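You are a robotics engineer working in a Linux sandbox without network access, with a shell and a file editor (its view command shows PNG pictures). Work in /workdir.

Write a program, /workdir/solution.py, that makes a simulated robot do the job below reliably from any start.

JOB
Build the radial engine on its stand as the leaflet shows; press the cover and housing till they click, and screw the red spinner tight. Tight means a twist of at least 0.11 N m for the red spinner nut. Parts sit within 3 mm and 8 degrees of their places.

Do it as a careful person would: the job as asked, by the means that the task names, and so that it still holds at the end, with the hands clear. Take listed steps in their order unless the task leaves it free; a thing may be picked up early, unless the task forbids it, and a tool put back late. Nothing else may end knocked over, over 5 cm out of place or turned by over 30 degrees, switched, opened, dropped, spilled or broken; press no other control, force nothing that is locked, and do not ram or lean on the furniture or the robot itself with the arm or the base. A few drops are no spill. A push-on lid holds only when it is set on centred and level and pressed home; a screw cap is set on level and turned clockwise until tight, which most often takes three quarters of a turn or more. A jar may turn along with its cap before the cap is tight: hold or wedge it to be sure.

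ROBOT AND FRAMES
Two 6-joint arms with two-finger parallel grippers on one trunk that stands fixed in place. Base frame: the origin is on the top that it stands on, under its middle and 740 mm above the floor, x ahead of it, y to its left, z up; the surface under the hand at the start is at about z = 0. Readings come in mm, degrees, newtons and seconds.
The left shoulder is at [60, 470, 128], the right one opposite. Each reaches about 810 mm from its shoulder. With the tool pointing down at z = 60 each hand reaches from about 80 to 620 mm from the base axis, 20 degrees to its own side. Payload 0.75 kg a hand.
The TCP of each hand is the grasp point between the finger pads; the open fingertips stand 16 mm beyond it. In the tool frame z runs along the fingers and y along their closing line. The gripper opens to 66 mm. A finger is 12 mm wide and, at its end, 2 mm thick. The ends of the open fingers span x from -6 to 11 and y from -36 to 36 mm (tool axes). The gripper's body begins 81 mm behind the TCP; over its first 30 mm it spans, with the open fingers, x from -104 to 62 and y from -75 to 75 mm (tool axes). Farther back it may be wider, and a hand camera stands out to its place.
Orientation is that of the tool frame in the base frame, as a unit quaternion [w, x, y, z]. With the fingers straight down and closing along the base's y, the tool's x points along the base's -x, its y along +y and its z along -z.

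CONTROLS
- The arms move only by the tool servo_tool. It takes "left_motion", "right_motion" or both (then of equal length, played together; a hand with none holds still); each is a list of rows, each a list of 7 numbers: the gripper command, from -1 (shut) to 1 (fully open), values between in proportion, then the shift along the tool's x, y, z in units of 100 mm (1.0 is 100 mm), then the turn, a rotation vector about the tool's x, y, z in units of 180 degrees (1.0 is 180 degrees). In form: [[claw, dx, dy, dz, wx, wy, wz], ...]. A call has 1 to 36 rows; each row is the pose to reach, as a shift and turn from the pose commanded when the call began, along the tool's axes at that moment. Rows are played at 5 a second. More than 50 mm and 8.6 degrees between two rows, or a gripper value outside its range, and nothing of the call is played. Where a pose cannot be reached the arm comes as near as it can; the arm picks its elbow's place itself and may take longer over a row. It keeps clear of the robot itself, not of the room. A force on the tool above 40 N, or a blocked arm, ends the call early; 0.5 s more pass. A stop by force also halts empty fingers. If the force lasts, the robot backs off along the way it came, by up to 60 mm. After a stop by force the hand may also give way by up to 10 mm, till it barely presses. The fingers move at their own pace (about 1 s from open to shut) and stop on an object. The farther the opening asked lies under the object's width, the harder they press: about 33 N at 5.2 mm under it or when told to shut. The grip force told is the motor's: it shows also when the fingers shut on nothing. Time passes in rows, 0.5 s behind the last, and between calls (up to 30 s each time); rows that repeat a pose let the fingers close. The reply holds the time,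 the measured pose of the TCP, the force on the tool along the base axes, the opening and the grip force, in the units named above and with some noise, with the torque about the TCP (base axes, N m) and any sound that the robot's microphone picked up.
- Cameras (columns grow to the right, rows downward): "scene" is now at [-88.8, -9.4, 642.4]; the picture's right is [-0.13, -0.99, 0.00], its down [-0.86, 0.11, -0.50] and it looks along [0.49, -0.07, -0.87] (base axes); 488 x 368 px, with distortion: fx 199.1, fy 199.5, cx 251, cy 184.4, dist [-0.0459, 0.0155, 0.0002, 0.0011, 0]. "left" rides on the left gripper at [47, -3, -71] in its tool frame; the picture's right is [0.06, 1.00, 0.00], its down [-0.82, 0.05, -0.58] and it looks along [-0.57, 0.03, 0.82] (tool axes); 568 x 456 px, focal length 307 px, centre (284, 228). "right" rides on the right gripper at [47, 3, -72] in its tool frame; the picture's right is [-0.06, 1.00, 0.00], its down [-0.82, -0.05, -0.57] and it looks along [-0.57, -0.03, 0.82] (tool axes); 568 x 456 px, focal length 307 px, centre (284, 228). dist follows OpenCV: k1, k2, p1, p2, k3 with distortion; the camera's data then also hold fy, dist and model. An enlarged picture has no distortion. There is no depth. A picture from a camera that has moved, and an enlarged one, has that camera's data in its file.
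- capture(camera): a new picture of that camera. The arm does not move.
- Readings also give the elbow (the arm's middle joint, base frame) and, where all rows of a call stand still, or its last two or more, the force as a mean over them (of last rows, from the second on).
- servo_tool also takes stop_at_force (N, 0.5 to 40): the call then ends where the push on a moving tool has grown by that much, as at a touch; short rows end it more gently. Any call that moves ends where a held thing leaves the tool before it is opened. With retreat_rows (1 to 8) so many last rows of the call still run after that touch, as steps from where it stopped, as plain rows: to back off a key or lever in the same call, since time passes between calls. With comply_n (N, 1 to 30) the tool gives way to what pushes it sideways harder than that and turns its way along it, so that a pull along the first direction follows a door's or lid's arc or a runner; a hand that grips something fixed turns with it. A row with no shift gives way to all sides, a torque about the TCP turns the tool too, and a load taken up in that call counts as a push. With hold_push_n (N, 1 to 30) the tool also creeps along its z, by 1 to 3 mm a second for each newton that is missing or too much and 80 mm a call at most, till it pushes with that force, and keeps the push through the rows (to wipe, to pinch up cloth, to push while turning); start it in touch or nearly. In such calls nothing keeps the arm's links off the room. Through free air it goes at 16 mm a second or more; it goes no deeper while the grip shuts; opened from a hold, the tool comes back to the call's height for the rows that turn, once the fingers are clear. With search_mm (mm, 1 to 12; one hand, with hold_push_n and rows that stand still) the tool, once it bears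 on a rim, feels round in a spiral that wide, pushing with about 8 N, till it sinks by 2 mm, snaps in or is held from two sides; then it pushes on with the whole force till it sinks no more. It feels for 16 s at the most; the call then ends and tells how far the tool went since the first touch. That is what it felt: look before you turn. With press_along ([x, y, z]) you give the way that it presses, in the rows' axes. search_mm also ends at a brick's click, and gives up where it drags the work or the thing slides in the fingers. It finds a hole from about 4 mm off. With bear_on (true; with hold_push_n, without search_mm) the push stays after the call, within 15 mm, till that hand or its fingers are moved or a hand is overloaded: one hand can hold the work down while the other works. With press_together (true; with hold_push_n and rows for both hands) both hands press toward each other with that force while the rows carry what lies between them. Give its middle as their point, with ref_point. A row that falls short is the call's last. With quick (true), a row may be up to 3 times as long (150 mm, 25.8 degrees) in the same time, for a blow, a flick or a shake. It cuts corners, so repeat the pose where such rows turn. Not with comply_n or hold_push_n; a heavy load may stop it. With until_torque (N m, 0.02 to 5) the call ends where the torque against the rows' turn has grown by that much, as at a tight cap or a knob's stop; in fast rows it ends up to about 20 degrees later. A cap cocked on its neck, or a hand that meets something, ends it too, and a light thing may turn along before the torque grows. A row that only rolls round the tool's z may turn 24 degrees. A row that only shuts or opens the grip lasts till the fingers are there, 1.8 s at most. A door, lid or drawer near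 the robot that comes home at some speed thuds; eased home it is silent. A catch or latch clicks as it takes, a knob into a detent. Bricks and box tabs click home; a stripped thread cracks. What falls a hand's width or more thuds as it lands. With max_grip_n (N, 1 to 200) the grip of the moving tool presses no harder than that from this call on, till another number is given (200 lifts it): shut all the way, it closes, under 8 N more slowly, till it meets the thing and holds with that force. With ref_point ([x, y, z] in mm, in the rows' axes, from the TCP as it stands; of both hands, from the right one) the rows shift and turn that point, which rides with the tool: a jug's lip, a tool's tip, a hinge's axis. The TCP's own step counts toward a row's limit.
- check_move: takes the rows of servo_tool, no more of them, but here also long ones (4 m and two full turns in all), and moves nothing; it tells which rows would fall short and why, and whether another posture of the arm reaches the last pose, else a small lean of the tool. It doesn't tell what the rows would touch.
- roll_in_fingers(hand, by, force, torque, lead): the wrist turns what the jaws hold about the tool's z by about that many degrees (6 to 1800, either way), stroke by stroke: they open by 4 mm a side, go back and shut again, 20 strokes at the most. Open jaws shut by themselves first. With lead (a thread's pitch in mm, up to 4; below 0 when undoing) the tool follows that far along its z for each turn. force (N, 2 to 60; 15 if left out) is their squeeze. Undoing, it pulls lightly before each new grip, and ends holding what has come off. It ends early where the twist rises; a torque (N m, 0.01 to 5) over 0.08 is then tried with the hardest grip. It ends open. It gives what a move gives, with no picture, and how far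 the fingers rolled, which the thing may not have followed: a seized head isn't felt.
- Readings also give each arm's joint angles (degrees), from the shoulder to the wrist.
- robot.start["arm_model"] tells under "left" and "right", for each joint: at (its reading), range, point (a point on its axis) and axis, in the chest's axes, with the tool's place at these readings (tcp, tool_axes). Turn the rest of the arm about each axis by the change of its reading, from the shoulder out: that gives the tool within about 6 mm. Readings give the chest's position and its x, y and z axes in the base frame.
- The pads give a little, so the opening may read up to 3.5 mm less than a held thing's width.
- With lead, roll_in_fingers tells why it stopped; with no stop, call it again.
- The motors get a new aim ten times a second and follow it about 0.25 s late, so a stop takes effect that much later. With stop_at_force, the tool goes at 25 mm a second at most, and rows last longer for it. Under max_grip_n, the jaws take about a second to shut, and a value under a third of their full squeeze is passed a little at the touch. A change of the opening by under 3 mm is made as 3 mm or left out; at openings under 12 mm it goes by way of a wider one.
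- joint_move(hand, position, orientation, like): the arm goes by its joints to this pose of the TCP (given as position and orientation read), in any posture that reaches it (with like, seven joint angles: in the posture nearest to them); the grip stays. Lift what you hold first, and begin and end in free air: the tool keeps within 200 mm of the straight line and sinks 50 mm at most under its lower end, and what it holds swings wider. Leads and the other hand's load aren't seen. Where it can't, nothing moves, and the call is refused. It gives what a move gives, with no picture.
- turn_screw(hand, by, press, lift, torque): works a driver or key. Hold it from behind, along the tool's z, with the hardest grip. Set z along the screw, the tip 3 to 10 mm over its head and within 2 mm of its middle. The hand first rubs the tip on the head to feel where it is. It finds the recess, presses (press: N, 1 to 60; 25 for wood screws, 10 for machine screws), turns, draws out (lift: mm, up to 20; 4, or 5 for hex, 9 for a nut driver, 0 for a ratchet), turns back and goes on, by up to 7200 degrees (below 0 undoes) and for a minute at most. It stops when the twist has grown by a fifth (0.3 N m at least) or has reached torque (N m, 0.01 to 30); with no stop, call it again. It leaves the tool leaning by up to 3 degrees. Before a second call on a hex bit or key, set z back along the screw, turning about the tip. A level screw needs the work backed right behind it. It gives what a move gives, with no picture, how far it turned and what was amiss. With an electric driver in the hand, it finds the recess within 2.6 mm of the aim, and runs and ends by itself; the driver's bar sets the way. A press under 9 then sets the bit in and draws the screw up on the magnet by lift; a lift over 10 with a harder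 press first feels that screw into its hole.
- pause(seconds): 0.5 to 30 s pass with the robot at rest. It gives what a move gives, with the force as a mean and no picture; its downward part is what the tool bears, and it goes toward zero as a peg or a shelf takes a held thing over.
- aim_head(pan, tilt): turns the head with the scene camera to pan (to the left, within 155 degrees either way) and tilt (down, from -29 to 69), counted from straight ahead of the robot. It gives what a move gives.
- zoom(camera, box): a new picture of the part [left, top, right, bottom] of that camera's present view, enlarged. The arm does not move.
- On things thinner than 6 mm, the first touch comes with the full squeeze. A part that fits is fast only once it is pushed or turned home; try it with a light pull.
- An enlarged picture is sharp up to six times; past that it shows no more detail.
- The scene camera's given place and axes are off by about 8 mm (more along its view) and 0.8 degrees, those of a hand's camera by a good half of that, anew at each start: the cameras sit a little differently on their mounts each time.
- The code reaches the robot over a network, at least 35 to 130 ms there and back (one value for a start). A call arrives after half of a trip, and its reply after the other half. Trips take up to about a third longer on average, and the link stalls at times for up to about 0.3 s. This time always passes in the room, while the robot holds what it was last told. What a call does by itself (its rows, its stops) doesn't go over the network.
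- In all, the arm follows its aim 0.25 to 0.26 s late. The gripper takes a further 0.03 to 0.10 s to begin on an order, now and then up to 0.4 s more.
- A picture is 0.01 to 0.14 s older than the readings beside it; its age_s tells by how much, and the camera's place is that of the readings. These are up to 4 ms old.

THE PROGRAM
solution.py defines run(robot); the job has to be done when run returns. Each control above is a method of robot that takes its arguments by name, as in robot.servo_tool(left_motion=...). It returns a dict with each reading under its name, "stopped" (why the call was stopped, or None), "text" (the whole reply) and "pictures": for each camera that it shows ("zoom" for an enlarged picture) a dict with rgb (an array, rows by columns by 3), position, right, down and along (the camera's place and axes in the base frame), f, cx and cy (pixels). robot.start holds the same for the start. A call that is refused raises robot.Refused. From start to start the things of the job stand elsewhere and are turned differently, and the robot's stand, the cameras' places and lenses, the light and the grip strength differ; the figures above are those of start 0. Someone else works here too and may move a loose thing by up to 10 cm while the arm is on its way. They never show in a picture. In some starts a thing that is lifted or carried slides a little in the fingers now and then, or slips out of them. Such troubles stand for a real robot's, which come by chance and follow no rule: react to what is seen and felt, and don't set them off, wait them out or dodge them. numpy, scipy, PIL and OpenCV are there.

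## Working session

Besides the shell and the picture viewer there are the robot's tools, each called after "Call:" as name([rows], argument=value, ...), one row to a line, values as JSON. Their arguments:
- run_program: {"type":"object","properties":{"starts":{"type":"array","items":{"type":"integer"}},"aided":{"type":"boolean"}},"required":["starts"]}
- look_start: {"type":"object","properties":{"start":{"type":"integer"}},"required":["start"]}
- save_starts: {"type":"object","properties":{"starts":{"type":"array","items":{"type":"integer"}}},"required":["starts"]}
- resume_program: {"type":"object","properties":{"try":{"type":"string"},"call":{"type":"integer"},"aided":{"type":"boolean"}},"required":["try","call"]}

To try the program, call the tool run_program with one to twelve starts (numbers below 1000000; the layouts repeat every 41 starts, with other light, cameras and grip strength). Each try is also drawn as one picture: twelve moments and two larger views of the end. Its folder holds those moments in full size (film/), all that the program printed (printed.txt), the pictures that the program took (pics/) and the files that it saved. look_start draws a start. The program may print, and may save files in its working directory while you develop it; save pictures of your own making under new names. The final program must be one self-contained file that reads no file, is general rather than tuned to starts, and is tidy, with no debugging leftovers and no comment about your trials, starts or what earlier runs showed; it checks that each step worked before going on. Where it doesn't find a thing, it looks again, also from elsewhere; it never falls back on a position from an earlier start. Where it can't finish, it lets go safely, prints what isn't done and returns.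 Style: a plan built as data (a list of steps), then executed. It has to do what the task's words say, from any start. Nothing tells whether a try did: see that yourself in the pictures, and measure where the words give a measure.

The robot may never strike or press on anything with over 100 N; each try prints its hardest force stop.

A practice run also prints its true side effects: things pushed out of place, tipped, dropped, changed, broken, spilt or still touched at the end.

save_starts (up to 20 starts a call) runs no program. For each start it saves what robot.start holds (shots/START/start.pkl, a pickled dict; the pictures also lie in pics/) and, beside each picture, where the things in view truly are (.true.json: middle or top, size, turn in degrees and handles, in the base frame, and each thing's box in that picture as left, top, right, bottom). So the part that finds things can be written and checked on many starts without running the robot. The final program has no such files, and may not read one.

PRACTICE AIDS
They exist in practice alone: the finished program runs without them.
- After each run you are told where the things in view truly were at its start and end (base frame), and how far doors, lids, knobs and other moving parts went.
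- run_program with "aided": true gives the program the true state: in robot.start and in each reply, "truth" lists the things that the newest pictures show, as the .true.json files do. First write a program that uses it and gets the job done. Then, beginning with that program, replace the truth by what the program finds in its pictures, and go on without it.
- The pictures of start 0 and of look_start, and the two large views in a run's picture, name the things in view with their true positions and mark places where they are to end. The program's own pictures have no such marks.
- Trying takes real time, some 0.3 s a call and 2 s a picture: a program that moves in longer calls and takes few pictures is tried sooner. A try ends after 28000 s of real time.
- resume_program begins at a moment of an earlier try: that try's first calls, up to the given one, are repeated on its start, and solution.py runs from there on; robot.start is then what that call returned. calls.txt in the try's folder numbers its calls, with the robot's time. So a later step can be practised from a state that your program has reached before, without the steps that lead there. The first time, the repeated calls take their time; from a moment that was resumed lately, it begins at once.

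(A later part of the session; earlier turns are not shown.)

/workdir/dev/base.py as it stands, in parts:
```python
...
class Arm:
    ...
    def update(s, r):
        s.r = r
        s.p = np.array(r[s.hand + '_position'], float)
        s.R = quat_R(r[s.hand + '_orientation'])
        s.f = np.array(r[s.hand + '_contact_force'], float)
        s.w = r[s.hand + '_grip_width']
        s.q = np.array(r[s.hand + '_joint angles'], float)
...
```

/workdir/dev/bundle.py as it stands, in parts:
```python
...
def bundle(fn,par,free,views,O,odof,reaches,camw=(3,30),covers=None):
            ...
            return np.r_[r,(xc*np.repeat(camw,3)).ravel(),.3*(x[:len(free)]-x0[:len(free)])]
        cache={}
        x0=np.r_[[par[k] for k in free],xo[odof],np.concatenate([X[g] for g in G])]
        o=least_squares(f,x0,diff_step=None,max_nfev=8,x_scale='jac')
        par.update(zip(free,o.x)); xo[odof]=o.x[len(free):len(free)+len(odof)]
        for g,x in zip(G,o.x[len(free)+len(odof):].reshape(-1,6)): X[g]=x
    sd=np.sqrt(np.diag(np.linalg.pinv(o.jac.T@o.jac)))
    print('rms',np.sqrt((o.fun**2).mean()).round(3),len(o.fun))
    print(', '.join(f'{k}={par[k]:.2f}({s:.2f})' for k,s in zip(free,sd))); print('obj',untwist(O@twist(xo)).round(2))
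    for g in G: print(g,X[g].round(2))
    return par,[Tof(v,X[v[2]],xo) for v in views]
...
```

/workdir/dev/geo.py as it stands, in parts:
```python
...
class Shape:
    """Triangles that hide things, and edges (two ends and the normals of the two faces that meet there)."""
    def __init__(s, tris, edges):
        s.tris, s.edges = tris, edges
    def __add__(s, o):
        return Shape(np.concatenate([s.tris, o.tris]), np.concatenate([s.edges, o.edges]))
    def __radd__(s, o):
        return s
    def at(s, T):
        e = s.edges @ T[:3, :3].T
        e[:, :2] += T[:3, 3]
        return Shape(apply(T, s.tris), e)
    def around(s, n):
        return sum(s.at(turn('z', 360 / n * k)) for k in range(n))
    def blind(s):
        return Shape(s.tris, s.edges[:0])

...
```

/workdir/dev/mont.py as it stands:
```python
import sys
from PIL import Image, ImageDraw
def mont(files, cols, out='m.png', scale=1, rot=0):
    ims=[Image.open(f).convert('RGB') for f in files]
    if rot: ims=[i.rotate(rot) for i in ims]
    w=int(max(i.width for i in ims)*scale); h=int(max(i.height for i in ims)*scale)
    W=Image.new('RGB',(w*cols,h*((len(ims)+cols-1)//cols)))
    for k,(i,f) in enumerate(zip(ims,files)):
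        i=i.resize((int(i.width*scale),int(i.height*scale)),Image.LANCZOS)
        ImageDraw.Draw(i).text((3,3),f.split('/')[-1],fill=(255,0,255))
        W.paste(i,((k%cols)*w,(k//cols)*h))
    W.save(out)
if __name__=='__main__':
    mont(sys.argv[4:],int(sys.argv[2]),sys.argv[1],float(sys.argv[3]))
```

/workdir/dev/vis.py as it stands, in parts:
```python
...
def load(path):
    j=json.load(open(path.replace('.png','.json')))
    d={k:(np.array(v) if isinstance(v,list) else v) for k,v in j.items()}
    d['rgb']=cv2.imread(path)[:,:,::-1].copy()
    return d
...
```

View /workdir/m.png

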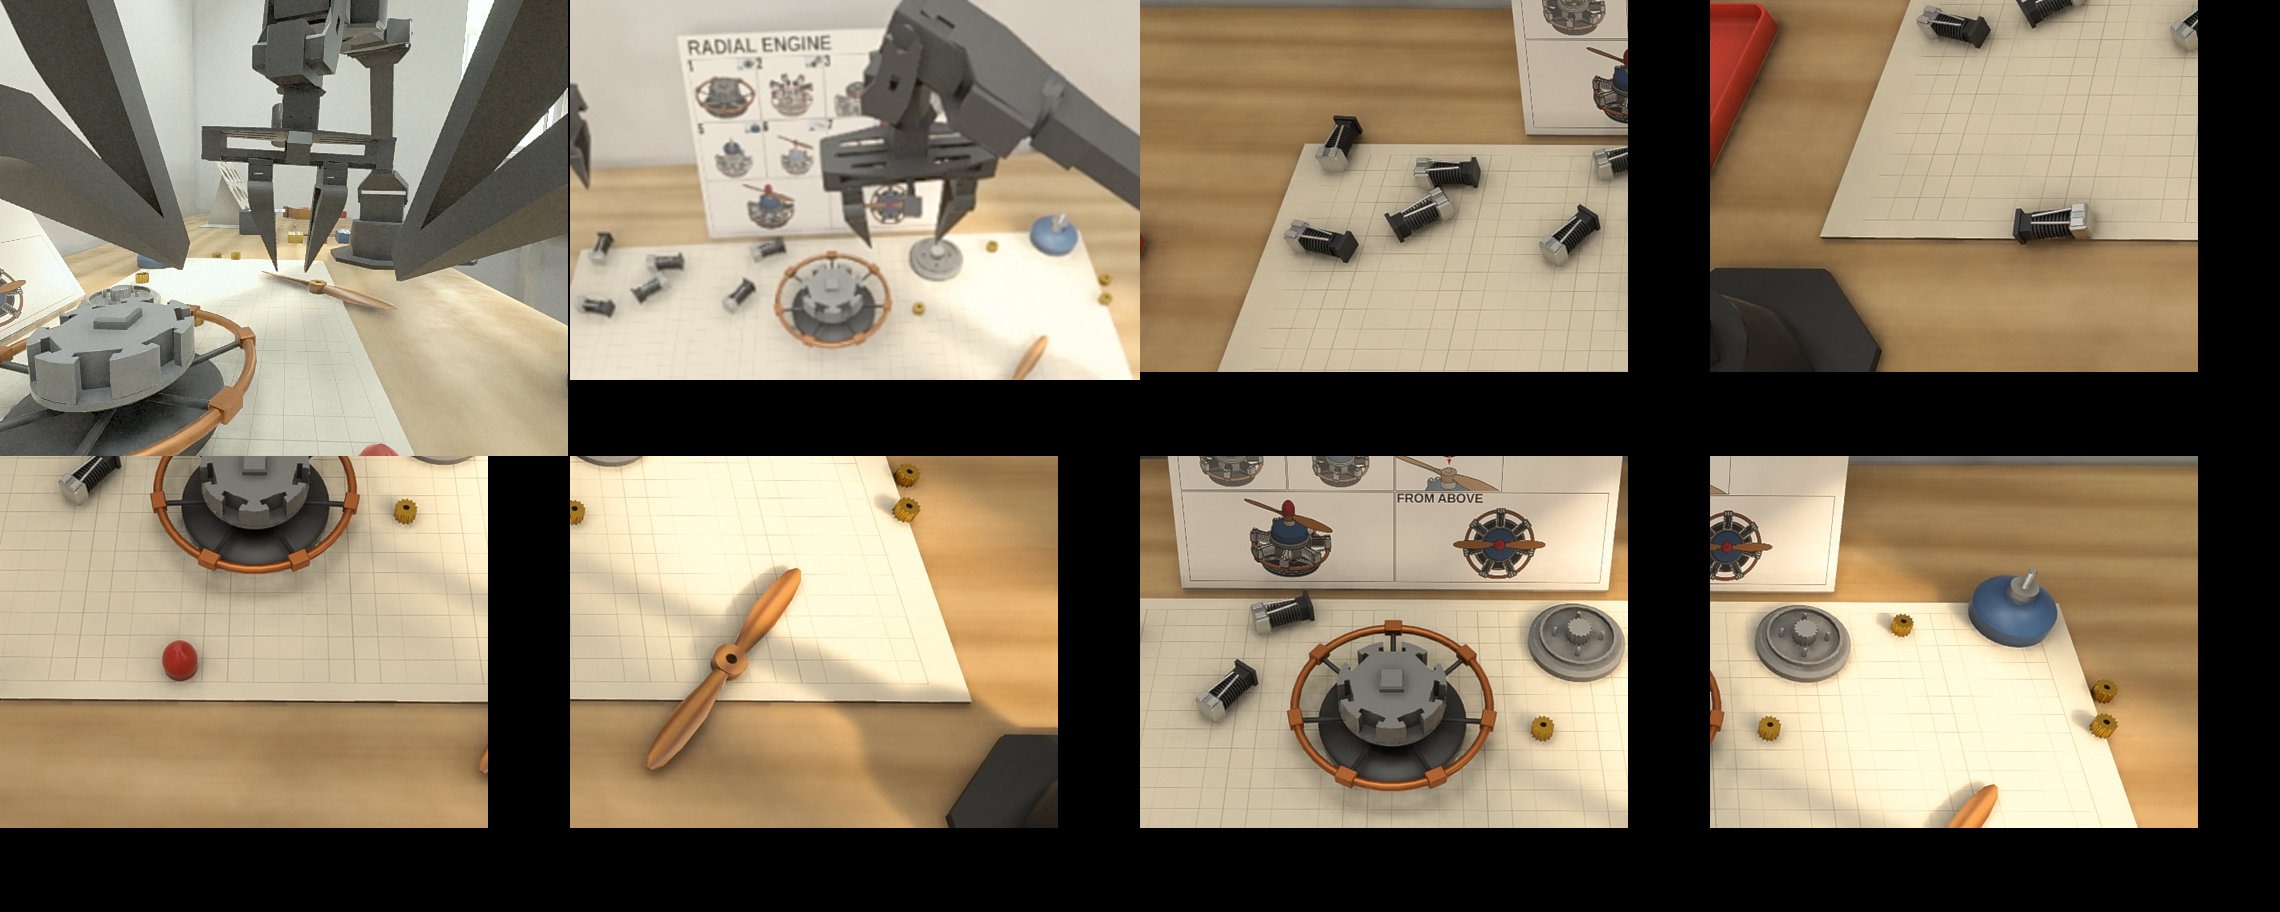

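```bash
mkdir -p /workdir/src && cd /workdir && cat > src/a_poses.py <<'EOF'
"""Builds the radial engine.

Lengths are in mm and angles in degrees; a pose is a 4 x 4 matrix. Parts are found with the scene camera,
and then located closely by fitting wire models to the edges in the hand cameras' pictures. Each arm first
calibrates itself on its fingertips and on the stand, and is driven joint by joint against its friction.
"""
import cv2
import numpy as np
from scipy.optimize import least_squares
from scipy.spatial.transform import Rotation


class Trouble(Exception):
    """A step did not work out."""


# ---------------------------------------------------------------- poses

def unit(v):
    return v / np.maximum(np.linalg.norm(v, axis=-1, keepdims=True), 1e-9)


def pose(R=None, p=(0, 0, 0)):
    T = np.eye(4)
    if R is not None:
        T[:3, :3] = R
    T[:3, 3] = p
    return T


def shift(*p):
    return pose(p=p)


def twist(x):
    """The pose of three shifts and a rotation vector."""
    return pose(cv2.Rodrigues(np.radians(np.array(x[3:], float)))[0], x[:3])


def untwist(T):
    return np.r_[T[:3, 3], Rotation.from_matrix(T[:3, :3]).as_rotvec(degrees=True)]


def turn(axis, angle):
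    return twist(np.eye(6)[3 + 'xyz'.index(axis)] * angle)


def inv(T):
    return pose(T[:3, :3].T, -T[:3, :3].T @ T[:3, 3])


def apply(T, points):
    return np.asarray(points, float) @ T[:3, :3].T + T[:3, 3]


def squared_up(axes):
    u, _, vt = np.linalg.svd(np.array(axes, float).T)
    return u @ vt


def heading(T):
    return np.degrees(np.arctan2(T[1, 0] - T[0, 1], T[0, 0] + T[1, 1]))


def lean(T):
    return np.degrees(np.arccos(np.clip(T[2, 2], -1, 1)))


EOF
cat > src/b_shapes.py <<'EOF'
# ---------------------------------------------------------------- wire models

class Shape:
    """Triangles that hide things, and edges (two ends and the normals of the two faces that meet there)."""

    def __init__(self, tris, edges):
        self.tris, self.edges = tris, edges

    def __add__(self, other):
        return Shape(np.concatenate([self.tris, other.tris]), np.concatenate([self.edges, other.edges]))

    def __radd__(self, _):
        return self

    def at(self, T):
        edges = self.edges @ T[:3, :3].T
        edges[:, :2] += T[:3, 3]
        return Shape(apply(T, self.tris), edges)

    def around(self, n):
        return sum(self.at(turn('z', 360 / n * k)) for k in range(n))

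    def blind(self):
        return Shape(self.tris, self.edges[:0])


def loft(rings, caps=True):
    a = np.array(rings, float)
    b = np.roll(a, -1, 1)
    sides = unit(np.cross(b[1:] - a[:-1], a[1:] - b[:-1]))
    tris = [np.stack([a[:-1], b[:-1], b[1:]], 2), np.stack([a[:-1], b[1:], a[1:]], 2)]
    ends = [sides[0], sides[-1]]
    for k, sign in ((0, -1), (-1, 1)) if caps else ():
        mid = np.broadcast_to(a[k].mean(0), a[k].shape)
        ends[k] = np.broadcast_to(sign * unit(np.cross(a[k] - mid, b[k] - mid).sum(0)), mid.shape)
        tris.append(np.stack([a[k], b[k], mid][::sign], 1))
    faces = np.concatenate([ends[0][None], sides, ends[1][None]])
    edges = [np.stack([a, b, faces[:-1], faces[1:]], 2), np.stack([a[:-1], a[1:], np.roll(sides, 1, 1), sides], 2)]
    return Shape(np.concatenate([t.reshape(-1, 3, 3) for t in tris]),
                 np.concatenate([e.reshape(-1, 4, 3) for e in edges]))


def prism(corners, z0, z1):
    return loft([[(x, y, z) for x, y in corners] for z in (z0, z1)])


def lathe(profile, n=32, caps=True):
    a = np.arange(n) * 2 * np.pi / n
    return loft([np.c_[r * np.cos(a), r * np.sin(a), np.full(n, z)] for r, z in profile], caps)


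def rectangle(x0, x1, y0, y1, z):
    return [(x0, y0, z), (x1, y0, z), (x1, y1, z), (x0, y1, z)]


def box(x0, x1, y0, y1, z0, z1):
    return loft([rectangle(x0, x1, y0, y1, z) for z in (z0, z1)])


def chamfered(x0, x1, y0, y1, z0, z1, c):
    def ring(z, inset, cut):
        l, r, f, b = x0 + inset, x1 - inset, y0 + inset, y1 - inset
        return [(l + cut, f, z), (r - cut, f, z), (r, f + cut, z), (r, b - cut, z),
                (r - cut, b, z), (l + cut, b, z), (l, b - cut, z), (l, f + cut, z)]
    return loft([ring(z0, c, .05), ring(z0 + c, 0, c), ring(z1 - c, 0, c), ring(z1, c, .05)])


def rod(a, b, r):
    d = np.subtract(b, a)
    R = Rotation.align_vectors([d], [[0, 0, 1]])[0].as_matrix()
    return lathe([(r, 0), (r, np.linalg.norm(d))], 12).at(pose(R, a))


def repeated(corners, n):
    """The corners of one sector, repeated all round."""
    flat = np.c_[corners, np.zeros(len(corners))]
    return np.concatenate([apply(turn('z', 360 / n * k), flat)[:, :2] for k in range(n)])


def cog(n, root, tip, wide, narrow, z0, z1):
    return prism(repeated([(root, -wide), (tip, -narrow), (tip, narrow), (root, wide)], n), z0, z1)


EOF
cat > src/d_match.py <<'EOF'
# ---------------------------------------------------------------- fitting models to pictures

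def sample(image, uv):
    uv = (uv - .5).astype(np.float32)
    return cv2.remap(image, uv[..., 0], uv[..., 1], cv2.INTER_LINEAR, borderMode=cv2.BORDER_REPLICATE)


def hidden(points, tris):
    """Which points (camera frame) lie behind one of the triangles."""
    a, b, c = tris.transpose(1, 0, 2)
    n = np.cross(b - a, c - a)
    depth = (n * a).sum(1)
    a, b, c, n, depth = (x[depth < -1e-6].astype(np.float32) for x in (a, b, c, n, depth))
    walls = [np.cross(u, v).T for u, v in ((a, b), (b, c), (c, a))]
    near = (points - .25 * unit(points)).astype(np.float32)
    out = np.zeros(len(points), bool)
    for k in range(0, len(points), 64):
        p = near[k:k + 64]
        inside = np.maximum(np.maximum(p @ walls[0], p @ walls[1]), p @ walls[2]) <= 0
        out[k:k + 64] = (inside & (p @ n.T < depth)).any(1)
    return out


class Picture:
    """A picture with its lens and its edges. Poses in here are those of shapes in the camera's frame."""

    def __init__(self, data):
        self.rgb, self.f = data['rgb'], float(data['f'])
        self.centre = np.array([data['cx'], data['cy']], float)
        self.size = np.array(self.rgb.shape[1::-1])
        self.camera = pose(squared_up([data['right'], data['down'], data['along']]), data['position'])
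        self.smooth = cv2.GaussianBlur(self.rgb.astype(np.float32), (0, 0), .9)
        self.gx, self.gy = (cv2.Sobel(self.smooth, -1, *d, ksize=3) / 8 for d in ((1, 0), (0, 1)))
        self.power = (self.gx ** 2 + self.gy ** 2).sum(2)
        self.grain = 1.6 * np.sqrt(np.percentile(self.power[::3, ::3], 40))
        self.maps = {}

    def project(self, points):
        return points[..., :2] / points[..., 2:] * self.f + self.centre

    def shows(self, points, margin=3):
        uv = self.project(points)
        return (points[..., 2] > 15) & ((uv > margin) & (uv < self.size - margin)).all(-1)

    def outline(self, shape, T, cover=None, gap=5.):
        """Points on the edges that can be seen, and the edges' directions (both in the shape's frame)."""
        a, b, n1, n2 = shape.edges.transpose(1, 0, 2)
        view = inv(T)[:3, 3] - (a + b) / 2
        s1, s2 = (n1 * view).sum(1), (n2 * view).sum(1)
        keep = (s1 * s2 < 0) | ((s1 > 0) & ((n1 * n2).sum(1) < .8))
        keep &= (apply(T, a)[:, 2] > 15) & (apply(T, b)[:, 2] > 15)
        a, b = a[keep], b[keep]
        length = np.linalg.norm(self.project(apply(T, a)) - self.project(apply(T, b)), axis=1)
        ends = np.r_[0, np.cumsum(length)]
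        along = np.arange(gap / 2, ends[-1], gap)
        k = np.searchsorted(ends, along) - 1
        margin = np.clip(2 / length[k], 0, .5)
        points = a[k] + (b - a)[k] * np.clip((along - ends[k]) / length[k], margin, 1 - margin)[:, None]
        seen = self.shows(apply(T, points))
        tris = apply(T, shape.tris)
        seen[seen] = ~hidden(apply(T, points[seen]), tris if cover is None else np.concatenate([tris, cover.tris]))
        return points[seen], unit(b - a)[k[seen]]

    def normals(self, T, points, directions):
        uv = self.project(apply(T, points))
        t = unit(self.project(apply(T, points + .1 * directions)) - uv)
        return uv, np.c_[-t[:, 1], t[:, 0]]

    def crossings(self, uv, n, reach):
        """Along each normal: where edges that run the same way cross it, and how clear they are (0 to 1)."""
        steps = np.arange(-reach - 1, reach + 1.1)
        t = np.c_[n[:, 1], -n[:, 0]][:, None]
        at = uv[:, None] + n[:, None] * steps[:, None]
        gx, gy, colour = (sum(sample(g, at + t * k) for k in (-1.5, 0, 1.5)) / 3
                          for g in (self.gx, self.gy, self.smooth))
        across = np.linalg.norm(gx * n[:, None, :1] + gy * n[:, None, 1:], axis=2)
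        along = np.linalg.norm(gx * t[..., :1] + gy * t[..., 1:], axis=2)
        l, m, r = across[:, :-2], across[:, 1:-1], across[:, 2:]
        peak = (m > l) & (m >= r) & (along[:, 1:-1] < .6 * m)
        where = steps[1:-1] + np.where(peak, .5 * (l - r) / np.minimum(l - 2 * m + r, -1e-6), 0)
        return where, peak * m ** 2 / (m ** 2 + (self.grain + .015 * colour[:, 1:-1].mean(2)) ** 2)

    def nearness(self, blur):
        """For eight directions, how much more of such an edge lies near each pixel than round about."""
        if blur not in self.maps:
            clear = self.power / (self.power + (1.5 * self.grain + .03 * self.smooth.mean(2)) ** 2)
            c = (self.gx ** 2 - self.gy ** 2).sum(2) / (self.power + 1e-6)
            s = 2 * (self.gx * self.gy).sum(2) / (self.power + 1e-6)
            maps = []
            for a in np.arange(8) * np.pi / 4:
                m = np.clip(2 * clear * (c * np.cos(a) + s * np.sin(a) - .5), 0, 1).astype(np.float32)
                m = cv2.GaussianBlur(cv2.dilate(m, np.ones((blur, blur))), (0, 0), .5 * blur)
                maps.append(m - .5 * cv2.blur(m, (6 * blur + 9,) * 2))
            self.maps[blur] = np.array(maps)
        return self.maps[blur]

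    def directions(self, T, points, directions):
        uv, n = self.normals(T, points, directions)
        return uv.astype(int), np.round(np.arctan2(n[:, 1], n[:, 0]) * 8 / np.pi).astype(int) % 8

    def slide(self, shape, T, radius, cover=None, blur=3, gap=4.):
        """Slides the outline over the picture by up to radius pixels; gives the best score and its pose."""
        points, directions = self.outline(shape, T, cover, gap)
        if len(points) < 12:
            return -1., T
        uv, ways = self.directions(T, points, directions)
        r = int(radius)
        low, high = uv.min(0) - r, uv.max(0) + r + 1
        inner = self.nearness(blur)[:, max(low[1], 0):high[1], max(low[0], 0):high[0]]
        maps = np.pad(inner, [(0, 0)] + [(max(-low[k], 0), max(high[k] - self.size[k], 0)) for k in (1, 0)])
        score = sum(maps[k, v:v + 2 * r + 1, u:u + 2 * r + 1] for k, (u, v) in zip(ways, uv - uv.min(0)))
        dv, du = np.array(np.unravel_index(score.argmax(), score.shape)) - r
        mid = apply(T, points.mean(0))
        moved = mid + np.array([du, dv, 0]) * mid[2] / self.f
        return float(score.max()) / len(points), twist(np.r_[0, 0, 0, np.degrees(np.cross(unit(mid), unit(moved)))]) @ T

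    def search(self, shape, T, spread, cover=None, blurs=(9, 9, 5, 5, 3, 3), count=1200):
        """Tries a cloud of poses round T and draws it in on those that match best; gives the score and pose."""
        rng = np.random.default_rng(0)
        spread = np.array(spread, float)
        cloud = rng.normal(size=(count, 6)) * spread
        best, top = np.zeros(6), -1.
        for k, blur in enumerate(blurs):
            if k % 2 == 0:
                points, directions = self.outline(shape, T @ twist(best), cover)
                if len(points) < 12:
                    return -1., T
                some = rng.permutation(len(points))[:260]
                points, ways = points[some], self.directions(T @ twist(best), points[some], directions[some])[1]
            R = T[:3, :3] @ Rotation.from_rotvec(cloud[:, 3:], degrees=True).as_matrix()
            uv = self.project(points @ R.transpose(0, 2, 1) + apply(T, cloud[:, None, :3]))
            u, v = np.clip(uv, 0, self.size - 1).astype(int).transpose(2, 0, 1)
            score = self.nearness(blur)[ways, v, u].mean(1) - .004 * ((cloud / spread) ** 2).sum(1)
            elite = cloud[np.argsort(-score)[:count // 30]]
            best, top = elite[0], score.max()
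            a, b, c = elite[rng.integers(len(elite), size=(3, count))]
            cloud = a + (b - c) * rng.uniform(.1, .7, (count, 1)) + .02 * spread * rng.normal(size=(count, 6))
            cloud[:len(elite)] = elite
        return float(top), T @ twist(best)


def refine(pictures, shape, T, spread, cover=None, prior=None, reaches=(5, 3, 2)):
    """Draws the outline onto the pictures' edges; gives the share of it that is met, and the pose."""
    prior = T if prior is None else prior
    weight = np.diag(1 / np.square(np.array(spread, float)))
    met = []
    for reach in reaches:
        found = []
        for picture in pictures:
            points, directions = picture.outline(shape, T, cover)
            if len(points) > 3:
                r = max(2, int(reach * np.sqrt(picture.f / pictures[0].f)))
                uv, n = picture.normals(T, points, directions)
                found.append((picture, points, uv, n, r, *picture.crossings(uv, n, r)))
        if not found:
            return 0., T
        for step in range(5):
            H, g, met = weight.copy(), -weight @ untwist(inv(prior) @ T), []
            for picture, points, uv, n, r, where, clear in found:
                at = apply(T, points)
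                miss = where - ((picture.project(at) - uv) * n).sum(1)[:, None]
                sigma = max(.7, .6 * r * .7 ** step)
                w = clear * np.exp(-.5 * (miss / sigma) ** 2)
                w /= (w.sum(1, keepdims=True) + .3) * (1 + sigma) ** 2
                d = np.c_[n, -(n * at[:, :2]).sum(1) / at[:, 2]] * picture.f / at[:, 2:] @ T[:3, :3]
                J = np.c_[d, np.radians(np.cross(points, d))]
                H += J.T @ (J * w.sum(1)[:, None])
                g += J.T @ (w * miss).sum(1)
                met.append((clear * (np.abs(miss) < 1.3)).max(1))
            T = T @ twist(np.linalg.solve(H, g))
    return float(np.concatenate(met).mean()), T


EOF
cat > dev/lib.py <<'EOF'
import glob,pickle,sys,json,time
for _f in sorted(glob.glob('/workdir/src/[a-y]_*.py')):
    exec(compile(open(_f).read(),_f,'exec'))
np.set_printoptions(precision=2,suppress=True,linewidth=200)
def loadpic(path):
    j=json.load(open(path.replace('.png','.json'))); j['rgb']=cv2.imread(path)[:,:,::-1].copy(); return Picture(j)
def draw(pic,shape,T,cover=None,scale=1,col=(0,255,0),im=None,gamma=.7):
    if im is None:
        im=cv2.resize(pic.rgb,None,fx=scale,fy=scale,interpolation=cv2.INTER_CUBIC); im=(255*(im/255.)**gamma).astype(np.uint8)
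    if shape is None: return im
    P,D=pic.outline(shape,T,cover,gap=3.5/scale)
    for u in pic.project(apply(T,P))*scale: cv2.circle(im,(int(u[0]*8-4),int(u[1]*8-4)),4,col,-1,cv2.LINE_AA,3)
    return im
def tile(ims,cols,out='/workdir/m.png'):
    h=max(i.shape[0] for i in ims); w=max(i.shape[1] for i in ims)
    W=np.zeros((h*((len(ims)+cols-1)//cols),w*cols,3),np.uint8)
    for k,i in enumerate(ims): W[k//cols*h:k//cols*h+i.shape[0],k%cols*w:k%cols*w+i.shape[1]]=i
    cv2.imwrite(out,W[:,:,::-1])
def bundle(fn,par,free,views,reaches,camw=(.3,.5)):
    """views: [picture, pose]; fits the model's numbers and every view's pose"""
    par=dict(par); Ts=[v[1] for v in views]; T0=list(Ts)
    for R in reaches:
        sh=fn(**par); obs=[]; a,b=sh.edges[:,0],sh.edges[:,1]; L=np.linalg.norm(b-a,axis=1)+1e-9; U=(b-a)/L[:,None]
        for (pic,_),T in zip(views,Ts):
            P,D=pic.outline(sh,T,None,3)
            k=np.array([np.argmin(np.linalg.norm(p-a,axis=1)+np.linalg.norm(p-b,axis=1)-L+(1-U@d)) for p,d in zip(P,D)])
            t=np.linalg.norm(P-a[k],axis=1)/L[k]
            uv,n=pic.normals(T,P,D); wh,sc=pic.crossings(uv,n,int(R+.99)); j=(sc*np.exp(-.5*(wh/R*1.3)**2)).argmax(1); ar=np.arange(len(j)); ok=sc[ar,j]>.3
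            obs.append((pic,k[ok],t[ok],(uv+n*wh[ar,j][:,None])[ok],n[ok],np.sqrt(sc[ar,j][ok])))
        cache={}; x0=np.r_[[par[k] for k in free],np.zeros(6*len(views))]
        def f(x):
            key=tuple(x[:len(free)])
            if key not in cache: cache[key]=fn(**{**par,**dict(zip(free,x))}).edges
            e=cache[key]; xc=x[len(free):].reshape(-1,6); res=[]; pr=[]
            for (pic,k,t,tg,n,w),T,Tz,c in zip(obs,Ts,T0,xc):
                res.append(((pic.project(apply(T@twist(c),e[k,0]+(e[k,1]-e[k,0])*t[:,None]))-tg)*n).sum(1)*w)
                pr.append(untwist(inv(Tz)@T@twist(c))*np.repeat(camw,3))
            r=np.concatenate(res); c=max(.4,R/4); r=np.sign(r)*c*np.sqrt(np.log1p((r/c)**2))
            return np.r_[r,np.ravel(pr),.3*(x-x0)[:len(free)]]
        o=least_squares(f,x0,max_nfev=8,x_scale='jac')
        par.update(zip(free,o.x)); Ts=[T@twist(c) for T,c in zip(Ts,o.x[len(free):].reshape(-1,6))]
    sd=np.sqrt(np.diag(np.linalg.pinv(o.jac.T@o.jac)))
    print('rms',np.sqrt((o.fun**2).mean()).round(3),len(o.fun)); print(', '.join(f'{k}={par[k]:.2f}({s:.2f})' for k,s in zip(free,sd)))
    return par,Ts
EOF
cat > dev/fit2.py <<'EOF'
from lib import *
def cover(R,z1,R2,z2,ro,ri,zr,zp,sr,st,sw,sn,sz,sph,pR,pr,pz,pr2,pz2):
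    s=lathe([(R,0),(R,z1),(R2,z2),(ro,z2),(ro,zr),(ri,zr),(ri,zp)],48)
    s+=cog(16,sr,st,sw,sn,zp,sz).at(turn('z',sph))
    return s+lathe([(pr,zp),(pr,pz),(pr2,pz2)],14).at(shift(pR,0,0)).around(4)
def gear(sr,st,sw,sn,h,b):
    return cog(14,sr,st,sw,sn,0,h)+lathe([(b,h+.02),(b,h-3)],20,False).blind()+lathe([(b,h),(b,h+.02)],20)
def housing(R,z1,r2,z2,r3,z3,r4,z4,z5,rb,zb,rs,zs,rs2,zs2):
    return lathe([(R,0),(R,z1),(r2,z2),(r3,z3),(r4,z4),(rb,z5),(rb,zb),(rs,zb),(rs,zs),(rs2,zs2)],48)
CP=dict(R=45,z1=8,R2=42,z2=11,ro=36,ri=33.5,zr=16,zp=11,sr=9.3,st=11,sw=1.1,sn=.5,sz=25,sph=0,pR=20.5,pr=2.5,pz=19,pr2=1.3,pz2=22)
GP=dict(sr=7.7,st=9.3,sw=1.1,sn=.45,h=13,b=2.8)
HP=dict(R=39.3,z1=16,r2=36,z2=22,r3=30,z3=27,r4=22,z4=31,z5=33,rb=13,zb=43,rs=4,zs=61.5,rs2=3,zs2=63)
st,log=pickle.load(open('runs/005_start10/log.pkl','rb'))
which=sys.argv[1]
fn,par,idx,O,fixed={'cover':(cover,CP,range(0,10,2),shift(445,-190,5),['R']),'housing':(housing,HP,range(10,20,2),shift(340,-239,5),['R','r2','r3','r4']),
   'gear':(gear,GP,range(20,30,2),shift(527,-262,9)@turn('y',21)@shift(0,0,-6.5),['h'])}[which]
V=[]; sh=fn(**par)
for i in idx:
    full=Picture(log[i][1]['pictures']['right']); z=Picture(log[i+1][1]['pictures']['zoom'])
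    T=inv(full.camera)@O
    s,T=full.slide(sh,T,45)
    Tz=inv(z.camera)@full.camera@T
    s2,Tz=z.search(sh,Tz,(3,3,3,3,3,8),blurs=(13,13,9,9,5,5,3,3))
    q,Tz=refine([z],sh,Tz,(9,9,9,5,5,9)); print(round(s,2),round(s2,2),round(q,2),untwist(inv(O)@z.camera@Tz), untwist(inv(z.camera)@full.camera))
    V.append((z,Tz))
par,Ts=bundle(fn,par,[k for k in par if k not in fixed],V,[8,6,4,3,2,2])
print([round(refine([v[0]],fn(**par),T,(9,9,9,5,5,9))[0],2) for v,T in zip(V,Ts)])
tile([draw(v[0],fn(**par),T,scale=1.2) for v,T in list(zip(V,Ts))[::2]],3,f'm_{which}.png')
EOF
export OMP_NUM_THREADS=1; rm -f m.png; for w in cover housing gear; do python dev/fit2.py $w; done; python dev/mont.py m.png 1 .85 m_cover.png m_housing.png m_gear.png
```

```text
0.41 0.37 0.4 [-0.12  1.7   3.64 -2.13  0.15  0.89] [0. 0. 0. 0. 0. 0.]
0.43 0.43 0.49 [-1.84  0.21  4.67 -0.59  0.03  4.37] [0. 0. 0. 0. 0. 0.]
0.44 0.38 0.47 [-1.2   2.39  3.79  0.87  0.56  3.57] [0. 0. 0. 0. 0. 0.]
0.45 0.4 0.47 [ 0.01 -2.1   4.21 -0.63 -0.42  3.22] [0. 0. 0. 0. 0. 0.]
0.46 0.44 0.55 [ 0.21 -2.72  3.9   0.67  0.79 -1.24] [0. 0. 0. 0. 0. 0.]
rms 0.379 11235
z1=7.16(0.02), R2=40.96(0.01), z2=10.81(0.02), ro=35.45(0.01), ri=32.92(0.01), zr=15.56(0.02), zp=10.84(0.03), sr=9.62(0.01), st=11.18(0.01), sw=1.29(0.01), sn=0.54(0.01), sz=24.66(0.03), sph=0.75(0.09), pR=20.77(0.03), pr=1.58(0.03), pz=19.31(0.34), pr2=1.16(0.05), pz2=20.75(0.07)
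[0.75, 0.73, 0.76, 0.76, 0.73]
0.65 0.67 0.85 [ 0.6   1.    5.03 -0.52 -1.59  0.86] [0. 0. 0. 0. 0. 0.]
0.6 0.58 0.66 [-1.03  0.22  3.33  0.32 -0.55 -1.41] [0. 0. 0. 0. 0. 0.]
0.62 0.56 0.66 [-1.09  2.5   2.73  0.52 -0.32  0.9 ] [0. 0. 0. 0. 0. 0.]
0.59 0.55 0.68 [ 0.37 -1.48  2.88  0.39 -0.19  2.12] [0. 0. 0. 0. 0. 0.]
0.58 0.56 0.68 [ 0.56 -1.47  2.37  0.81  0.8  -6.75] [0. 0. 0. 0. 0. 0.]
rms 0.298 3153
z1=15.54(0.11), z2=20.44(0.09), z3=23.26(0.14), z4=31.27(0.09), z5=29.72(0.06), rb=12.96(0.01), zb=41.56(0.07), rs=3.94(0.01), zs=60.91(0.12), rs2=2.96(0.02), zs2=62.48(0.08)
[0.69, 0.72, 0.73, 0.74, 0.76]
0.41 0.52 0.69 [-4.78  1.3   7.95  1.01 -3.38  0.97] [0. 0. 0. 0. 0. 0.]
0.47 0.49 0.58 [-7.84 -2.33  6.36  1.01 -0.85  0.01] [0. 0. 0. 0. 0. 0.]
0.43 0.44 0.62 [-7.13  4.73  5.64  1.8  -0.74  1.05] [0. 0. 0. 0. 0. 0.]
0.41 0.53 0.65 [-2.61 -6.28  7.58  2.   -0.73  0.71] [0. 0. 0. 0. 0. 0.]
0.54 0.48 0.7 [-4.45 -5.19  3.86  1.94  0.05 -1.75] [0. 0. 0. 0. 0. 0.]
rms 0.462 6759
sr=8.24(0.01), st=9.73(0.01), sw=1.26(0.00), sn=0.64(0.00), b=2.89(0.01)
[0.77, 0.77, 0.82, 0.77, 0.78]
```

View /workdir/m.png

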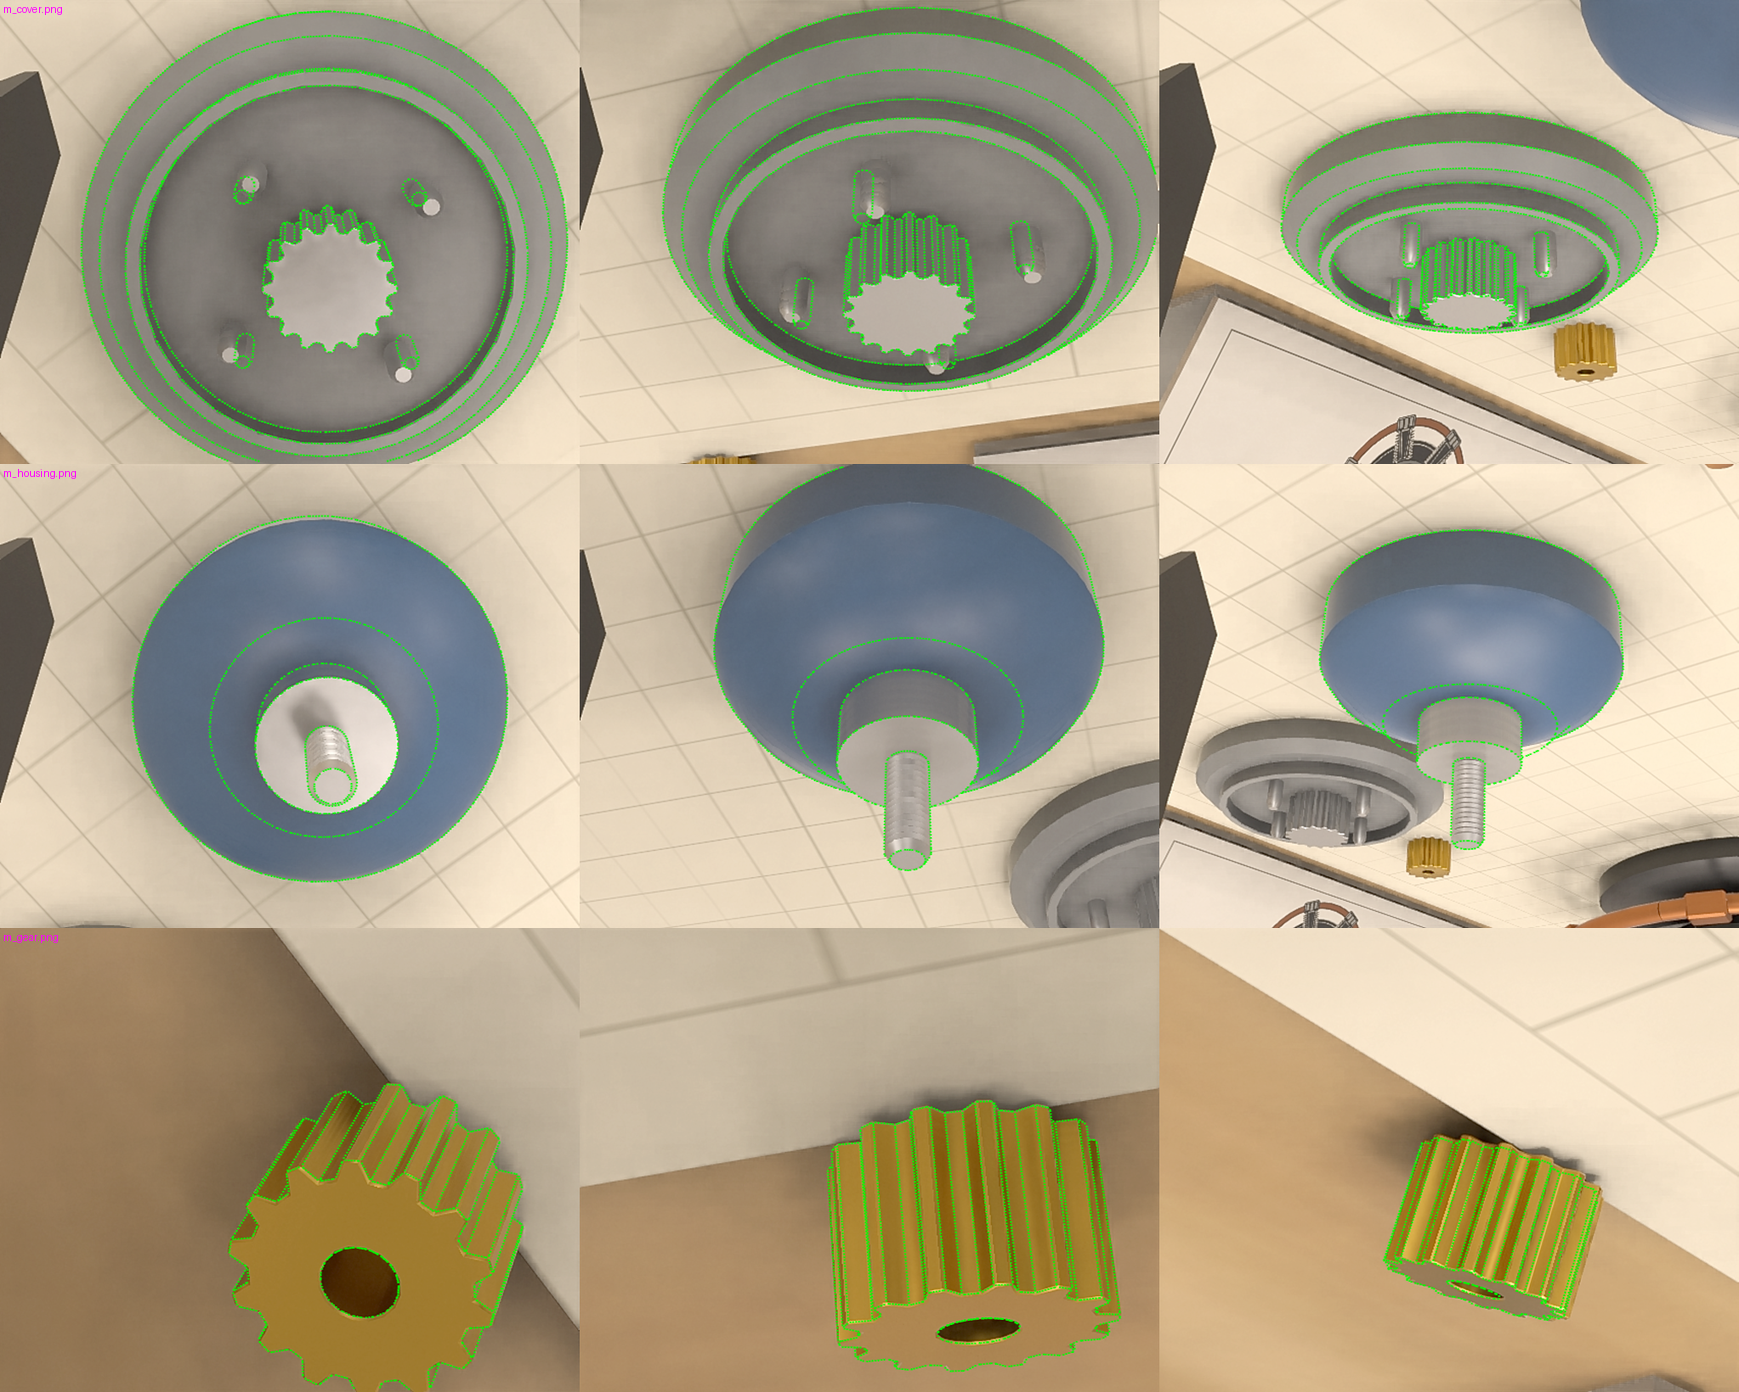

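```bash
cd /workdir && export OMP_NUM_THREADS=1; rm -f m.png; sed -i 's/^CP=.*/CP=dict(R=45,z1=7.2,R2=41,z2=10.8,ro=35.45,ri=32.9,zr=15.6,zp=10.8,sr=9.6,st=11.2,sw=1.3,sn=.54,sz=24.7,sph=0,pR=22.8,pr=2.4,pz=19.5,pr2=1.5,pz2=21.5)/; s/^HP=.*/HP=dict(R=39.3,z1=15.5,r2=32,z2=22.5,r3=25,z3=27,r4=19,z4=30,z5=32,rb=13,zb=41.6,rs=4,zs=61,rs2=3,zs2=62.5)/' dev/fit2.py; for w in cover housing; do python dev/fit2.py $w | tail -3; done; python - <<'EOF'
import cv2,numpy as np
a=cv2.imread('m_cover.png');b=cv2.imread('m_housing.png')
cv2.imwrite('m.png',np.hstack([a[130:480,180:600],a[130:480,880:1300],b[150:500,860:1280],b[100:450,1500:1920]]))
EOF
```

```text
rms 0.378 11232
z1=7.16(0.02), R2=40.96(0.01), z2=10.81(0.02), ro=35.45(0.01), ri=32.92(0.01), zr=15.56(0.02), zp=10.85(0.03), sr=9.62(0.01), st=11.17(0.01), sw=1.29(0.01), sn=0.55(0.01), sz=24.67(0.03), sph=0.93(0.09), pR=22.08(0.03), pr=2.10(0.03), pz=18.65(0.24), pr2=1.12(0.04), pz2=20.76(0.06)
[0.74, 0.72, 0.76, 0.75, 0.72]
rms 0.314 3558
z1=15.40(0.04), z2=22.46(0.09), z3=26.45(0.19), z4=29.37(3.33), z5=29.64(0.05), rb=12.94(0.01), zb=41.48(0.05), rs=3.94(0.01), zs=60.85(0.11), rs2=2.95(0.02), zs2=62.39(0.06)
[0.92, 0.82, 0.82, 0.82, 0.86]
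```

View /workdir/m.png

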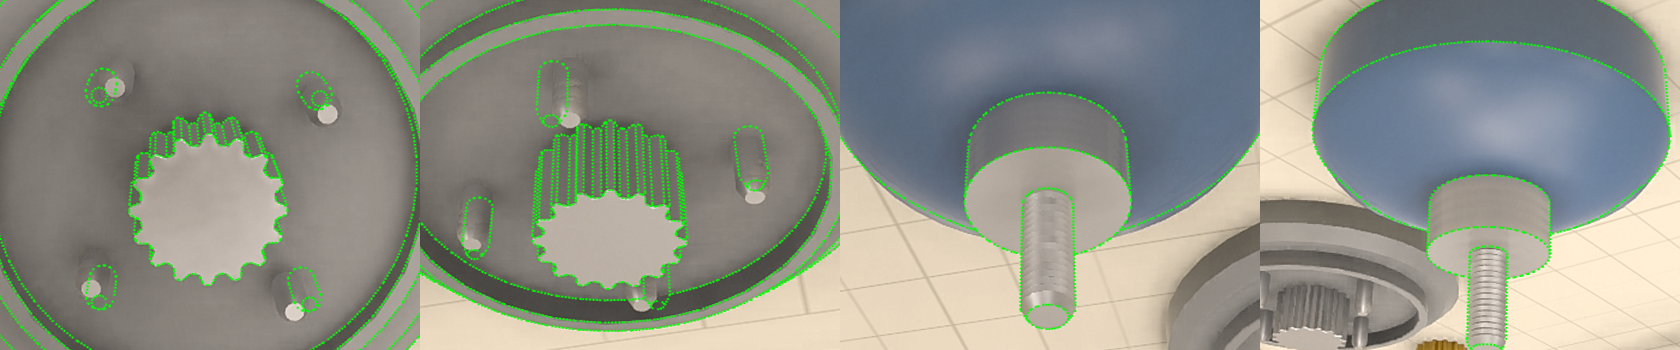

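```bash
cd /workdir && export OMP_NUM_THREADS=1; rm -f m.png; python - <<'EOF'
s=open('dev/fit2.py').read()
s=s.replace("cog(16,sr,st,sw,sn,zp,sz).at(turn('z',sph))","cog(16,sr,st,sw,sn,zp,sz)").replace(".at(shift(pR,0,0)).around(4)",".at(turn('z',sph)@shift(pR,0,0)).around(4)")
s=s.replace("sph=0,pR=22.8,pr=2.4,pz=19.5,pr2=1.5,pz2=21.5","sph=-6,pR=22.2,pr=2.4,pz=20.5,pr2=1.5,pz2=22.5")
open('dev/fit2.py','w').write(s)
EOF
python dev/fit2.py cover | tail -3; python - <<'EOF'
import cv2,numpy as np
a=cv2.imread('m_cover.png')
cv2.imwrite('m.png',np.hstack([a[130:480,180:600],a[130:480,880:1300],a[130:480,1500:1920]]))
EOF
```

```text
rms 0.36 11825
z1=7.17(0.02), R2=40.96(0.01), z2=10.81(0.02), ro=35.45(0.01), ri=32.93(0.01), zr=15.56(0.02), zp=10.84(0.03), sr=9.62(0.01), st=11.17(0.01), sw=1.28(0.01), sn=0.55(0.01), sz=24.65(0.03), sph=-7.32(0.05), pR=21.52(0.01), pr=2.53(0.01), pz=18.71(0.09), pr2=1.43(0.01), pz2=20.80(0.03)
[0.78, 0.76, 0.78, 0.79, 0.8]
```

View /workdir/m.png

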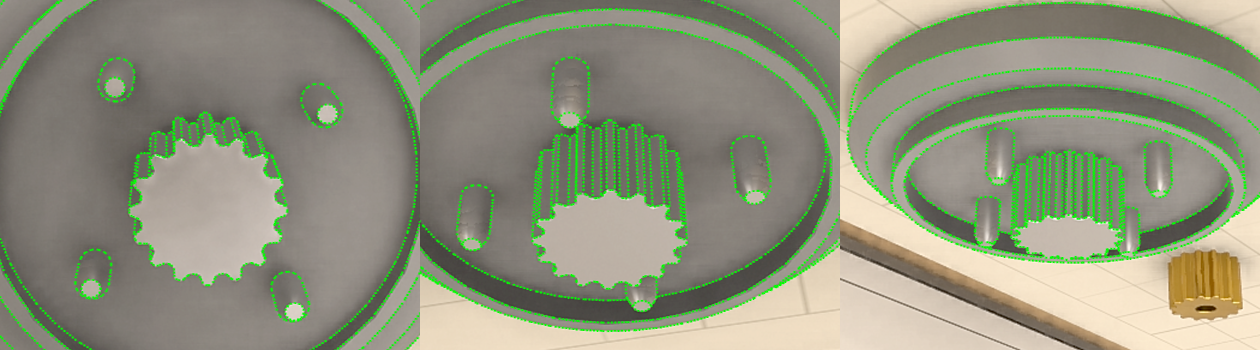

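```bash
cd /workdir && cat > src/c_models.py <<'EOF'
def stand_model():
    slot = [(33.77, 11.2), (38.27, 11.2), (38.27, 7.95), (44.65, 7.95)]
    sector = [(x, -y) for x, y in slot[::-1]] + slot + [(41.2, 19.84)]
    case = prism(repeated(sector, 7), 45, 66.6) + lathe([(45.6, 40.9), (45.6, 45)], 48)
    boss = loft([rectangle(-h, h, -h, h, z) for h, z in ((9.94, 66.6), (9.94, 72.2), (8.54, 74))])
    ring = lathe([(82.9 + 3.3 * np.cos(a), 38.2 + 3.3 * np.sin(a)) for a in np.arange(13) * np.pi / 6], 56, False)
    spokes = (box(77, 89, -7.9, 7.9, 36, 44) + rod((20, 0, 23), (77, 0, 36.4), 2.33)).around(7)
    return case + boss + ring + spokes + lathe([(65, 5), (65, 13.9)], 48)


def cylinder_model():
    """Its flange is toward -x, its head toward +x."""
    fins = sum(lathe([(10.9, x), (10.9, x + 1.43)], 24) for x in -15.67 + 2.9 * np.arange(10))
    barrel = (fins + lathe([(7.5, -15.7), (7.5, 13.9)], 16).blind()).at(shift(0, 0, 11.07) @ turn('y', 90))
    ends = box(-28, -24, -11, 11, 0, 21.6) + box(-24, -15.7, -7.54, 7.54, 2, 19.1)
    ends += chamfered(13.9, 28, -11, 11, 0, 22.1, 1.63)
    valves = sum(chamfered(15.9, 27, 6 * s - 3.43, 6 * s + 3.43, 21.1, 25.1, 1)
                 + rod((-14.2, 3.1 * s, 21.3), (15.9, 6 * s, 23.3), .9) for s in (1, -1))
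    return barrel + ends + valves


def cover_model():
    """Its pins stand on its x and y axes, square with the socket underneath."""
    dish = lathe([(45, 0), (45, 7.2), (40.96, 10.8), (35.45, 10.8), (35.45, 15.56), (32.93, 15.56), (32.93, 10.8)], 48)
    sun = cog(16, 9.62, 11.17, 1.28, .55, 10.8, 24.65).at(turn('z', 7.3))
    return dish + sun + lathe([(2.53, 10.8), (2.53, 18.7), (1.43, 20.8)], 14).at(shift(21.5, 0, 0)).around(4)


def gear_model():
    return cog(14, 8, 9.45, 1.22, .62, 0, 12.6) + lathe([(2.8, 12.6), (2.8, 12.62)], 20)


def housing_model():
    return lathe([(39.3, 0), (39.3, 15.4), (32, 22.5), (25, 26.4), (19, 28.6), (12.94, 29.65), (12.94, 41.5),
                  (3.94, 41.5), (3.94, 60.85), (2.95, 62.4)], 48)


def propeller_model():
    def section(x, chord, thick, pitch):
        a = np.arange(12) * np.pi / 6
        flat = np.c_[np.zeros(12), chord * np.cos(a), thick * np.sin(a)]
        return apply(shift(x, 0, 7) @ turn('x', pitch), flat)
    blade = loft([section(*s) for s in ((12, 5, 4, 30), (30, 8, 3, 25), (55, 11.5, 2.2, 20), (80, 11, 1.7, 15),
                                        (100, 8, 1.2, 12), (114, 3, .8, 10))])
    return lathe([(13, 0), (13, 14)]) + lathe([(4.5, 14), (4.5, 14.02)], 20) + blade.around(2)


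def spinner_model():
    return lathe([(14, 0), (14, 10), (12.5, 18), (8, 27), (3, 31)])


def fingers(width, length=38):
    """Both fingers, as far back as length, in the frame of the fingertips."""
    def finger(side):
        return loft([rectangle(-5 - .357 * d, 5 + .196 * d,
                               *sorted(side * (width / 2 + y) for y in (-.14 + .103 * d, 1.48 + .453 * d)), -d)
                     for d in (length, 0)])
    both = finger(1) + finger(-1)
    return Shape(both.tris, both.edges[both.edges[:, :2, 2].max(1) > -1])


EOF
cat > dev/t_mount.py <<'EOF'
from lib import *
out=[]
for n in range(20):
    st=pickle.load(open(f'shots/{n}/start.pkl','rb'))
    for h in ('left','right'):
        p=Picture(st['pictures'][h]); w,x,y,z=st[h+'_orientation']
        tip=pose(Rotation.from_quat([x,y,z,w]).as_matrix(),st[h+'_position'])@shift(0,0,16)
        T0=inv(p.camera)@tip; sh=fingers(st[h+'_grip_width'])
        t=time.time(); s,T=p.search(sh,T0,(5,5,5,.4,.4,.4),blurs=(13,13,9,9,5,5,3,3))
        q,T=refine([p],sh,T,(6,6,6,.4,.4,.4),prior=T0)
        e=np.r_[inv(T)[:3,3]-inv(T0)[:3,3],untwist(inv(T)@T0)[3:]]; out.append(e)
        if n<4 or q<.6: print(n,h,round(s,2),round(q,2),e,round(time.time()-t,2))
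print(np.mean(out,0),np.median(out,0),np.std(out,0))
EOF
OMP_NUM_THREADS=1 python dev/t_mount.py
```

```text
0 left 0.59 0.81 [ 6.98 -3.25 -4.94 -0.13 -0.07  0.01] 0.23
0 right 0.67 0.87 [ 1.12  3.04 -7.03  0.24  0.07 -0.06] 0.19
1 left 0.71 0.96 [-1.56  1.87  2.07 -0.02 -0.02  0.1 ] 0.19
1 right 0.66 0.87 [-2.44 -3.55 -5.53 -0.1  -0.04  0.06] 0.19
2 left 0.6 0.94 [-11.15   2.76  11.51   0.08  -0.13  -0.12] 0.21
2 right 0.72 0.94 [-2.99 -1.43  1.64 -0.28 -0.05  0.61] 0.2
3 left 0.69 0.92 [-6.17  2.2  -0.16 -0.39  0.09  0.3 ] 0.19
3 right 0.73 0.93 [-4.46  2.26 -4.01 -0.02 -0.02  0.23] 0.19
[-3.72 -0.53  0.11 -0.03 -0.08  0.04] [-4.7  -0.54 -0.05 -0.02 -0.08  0.02] [4.39 2.6  4.93 0.18 0.2  0.23]
```

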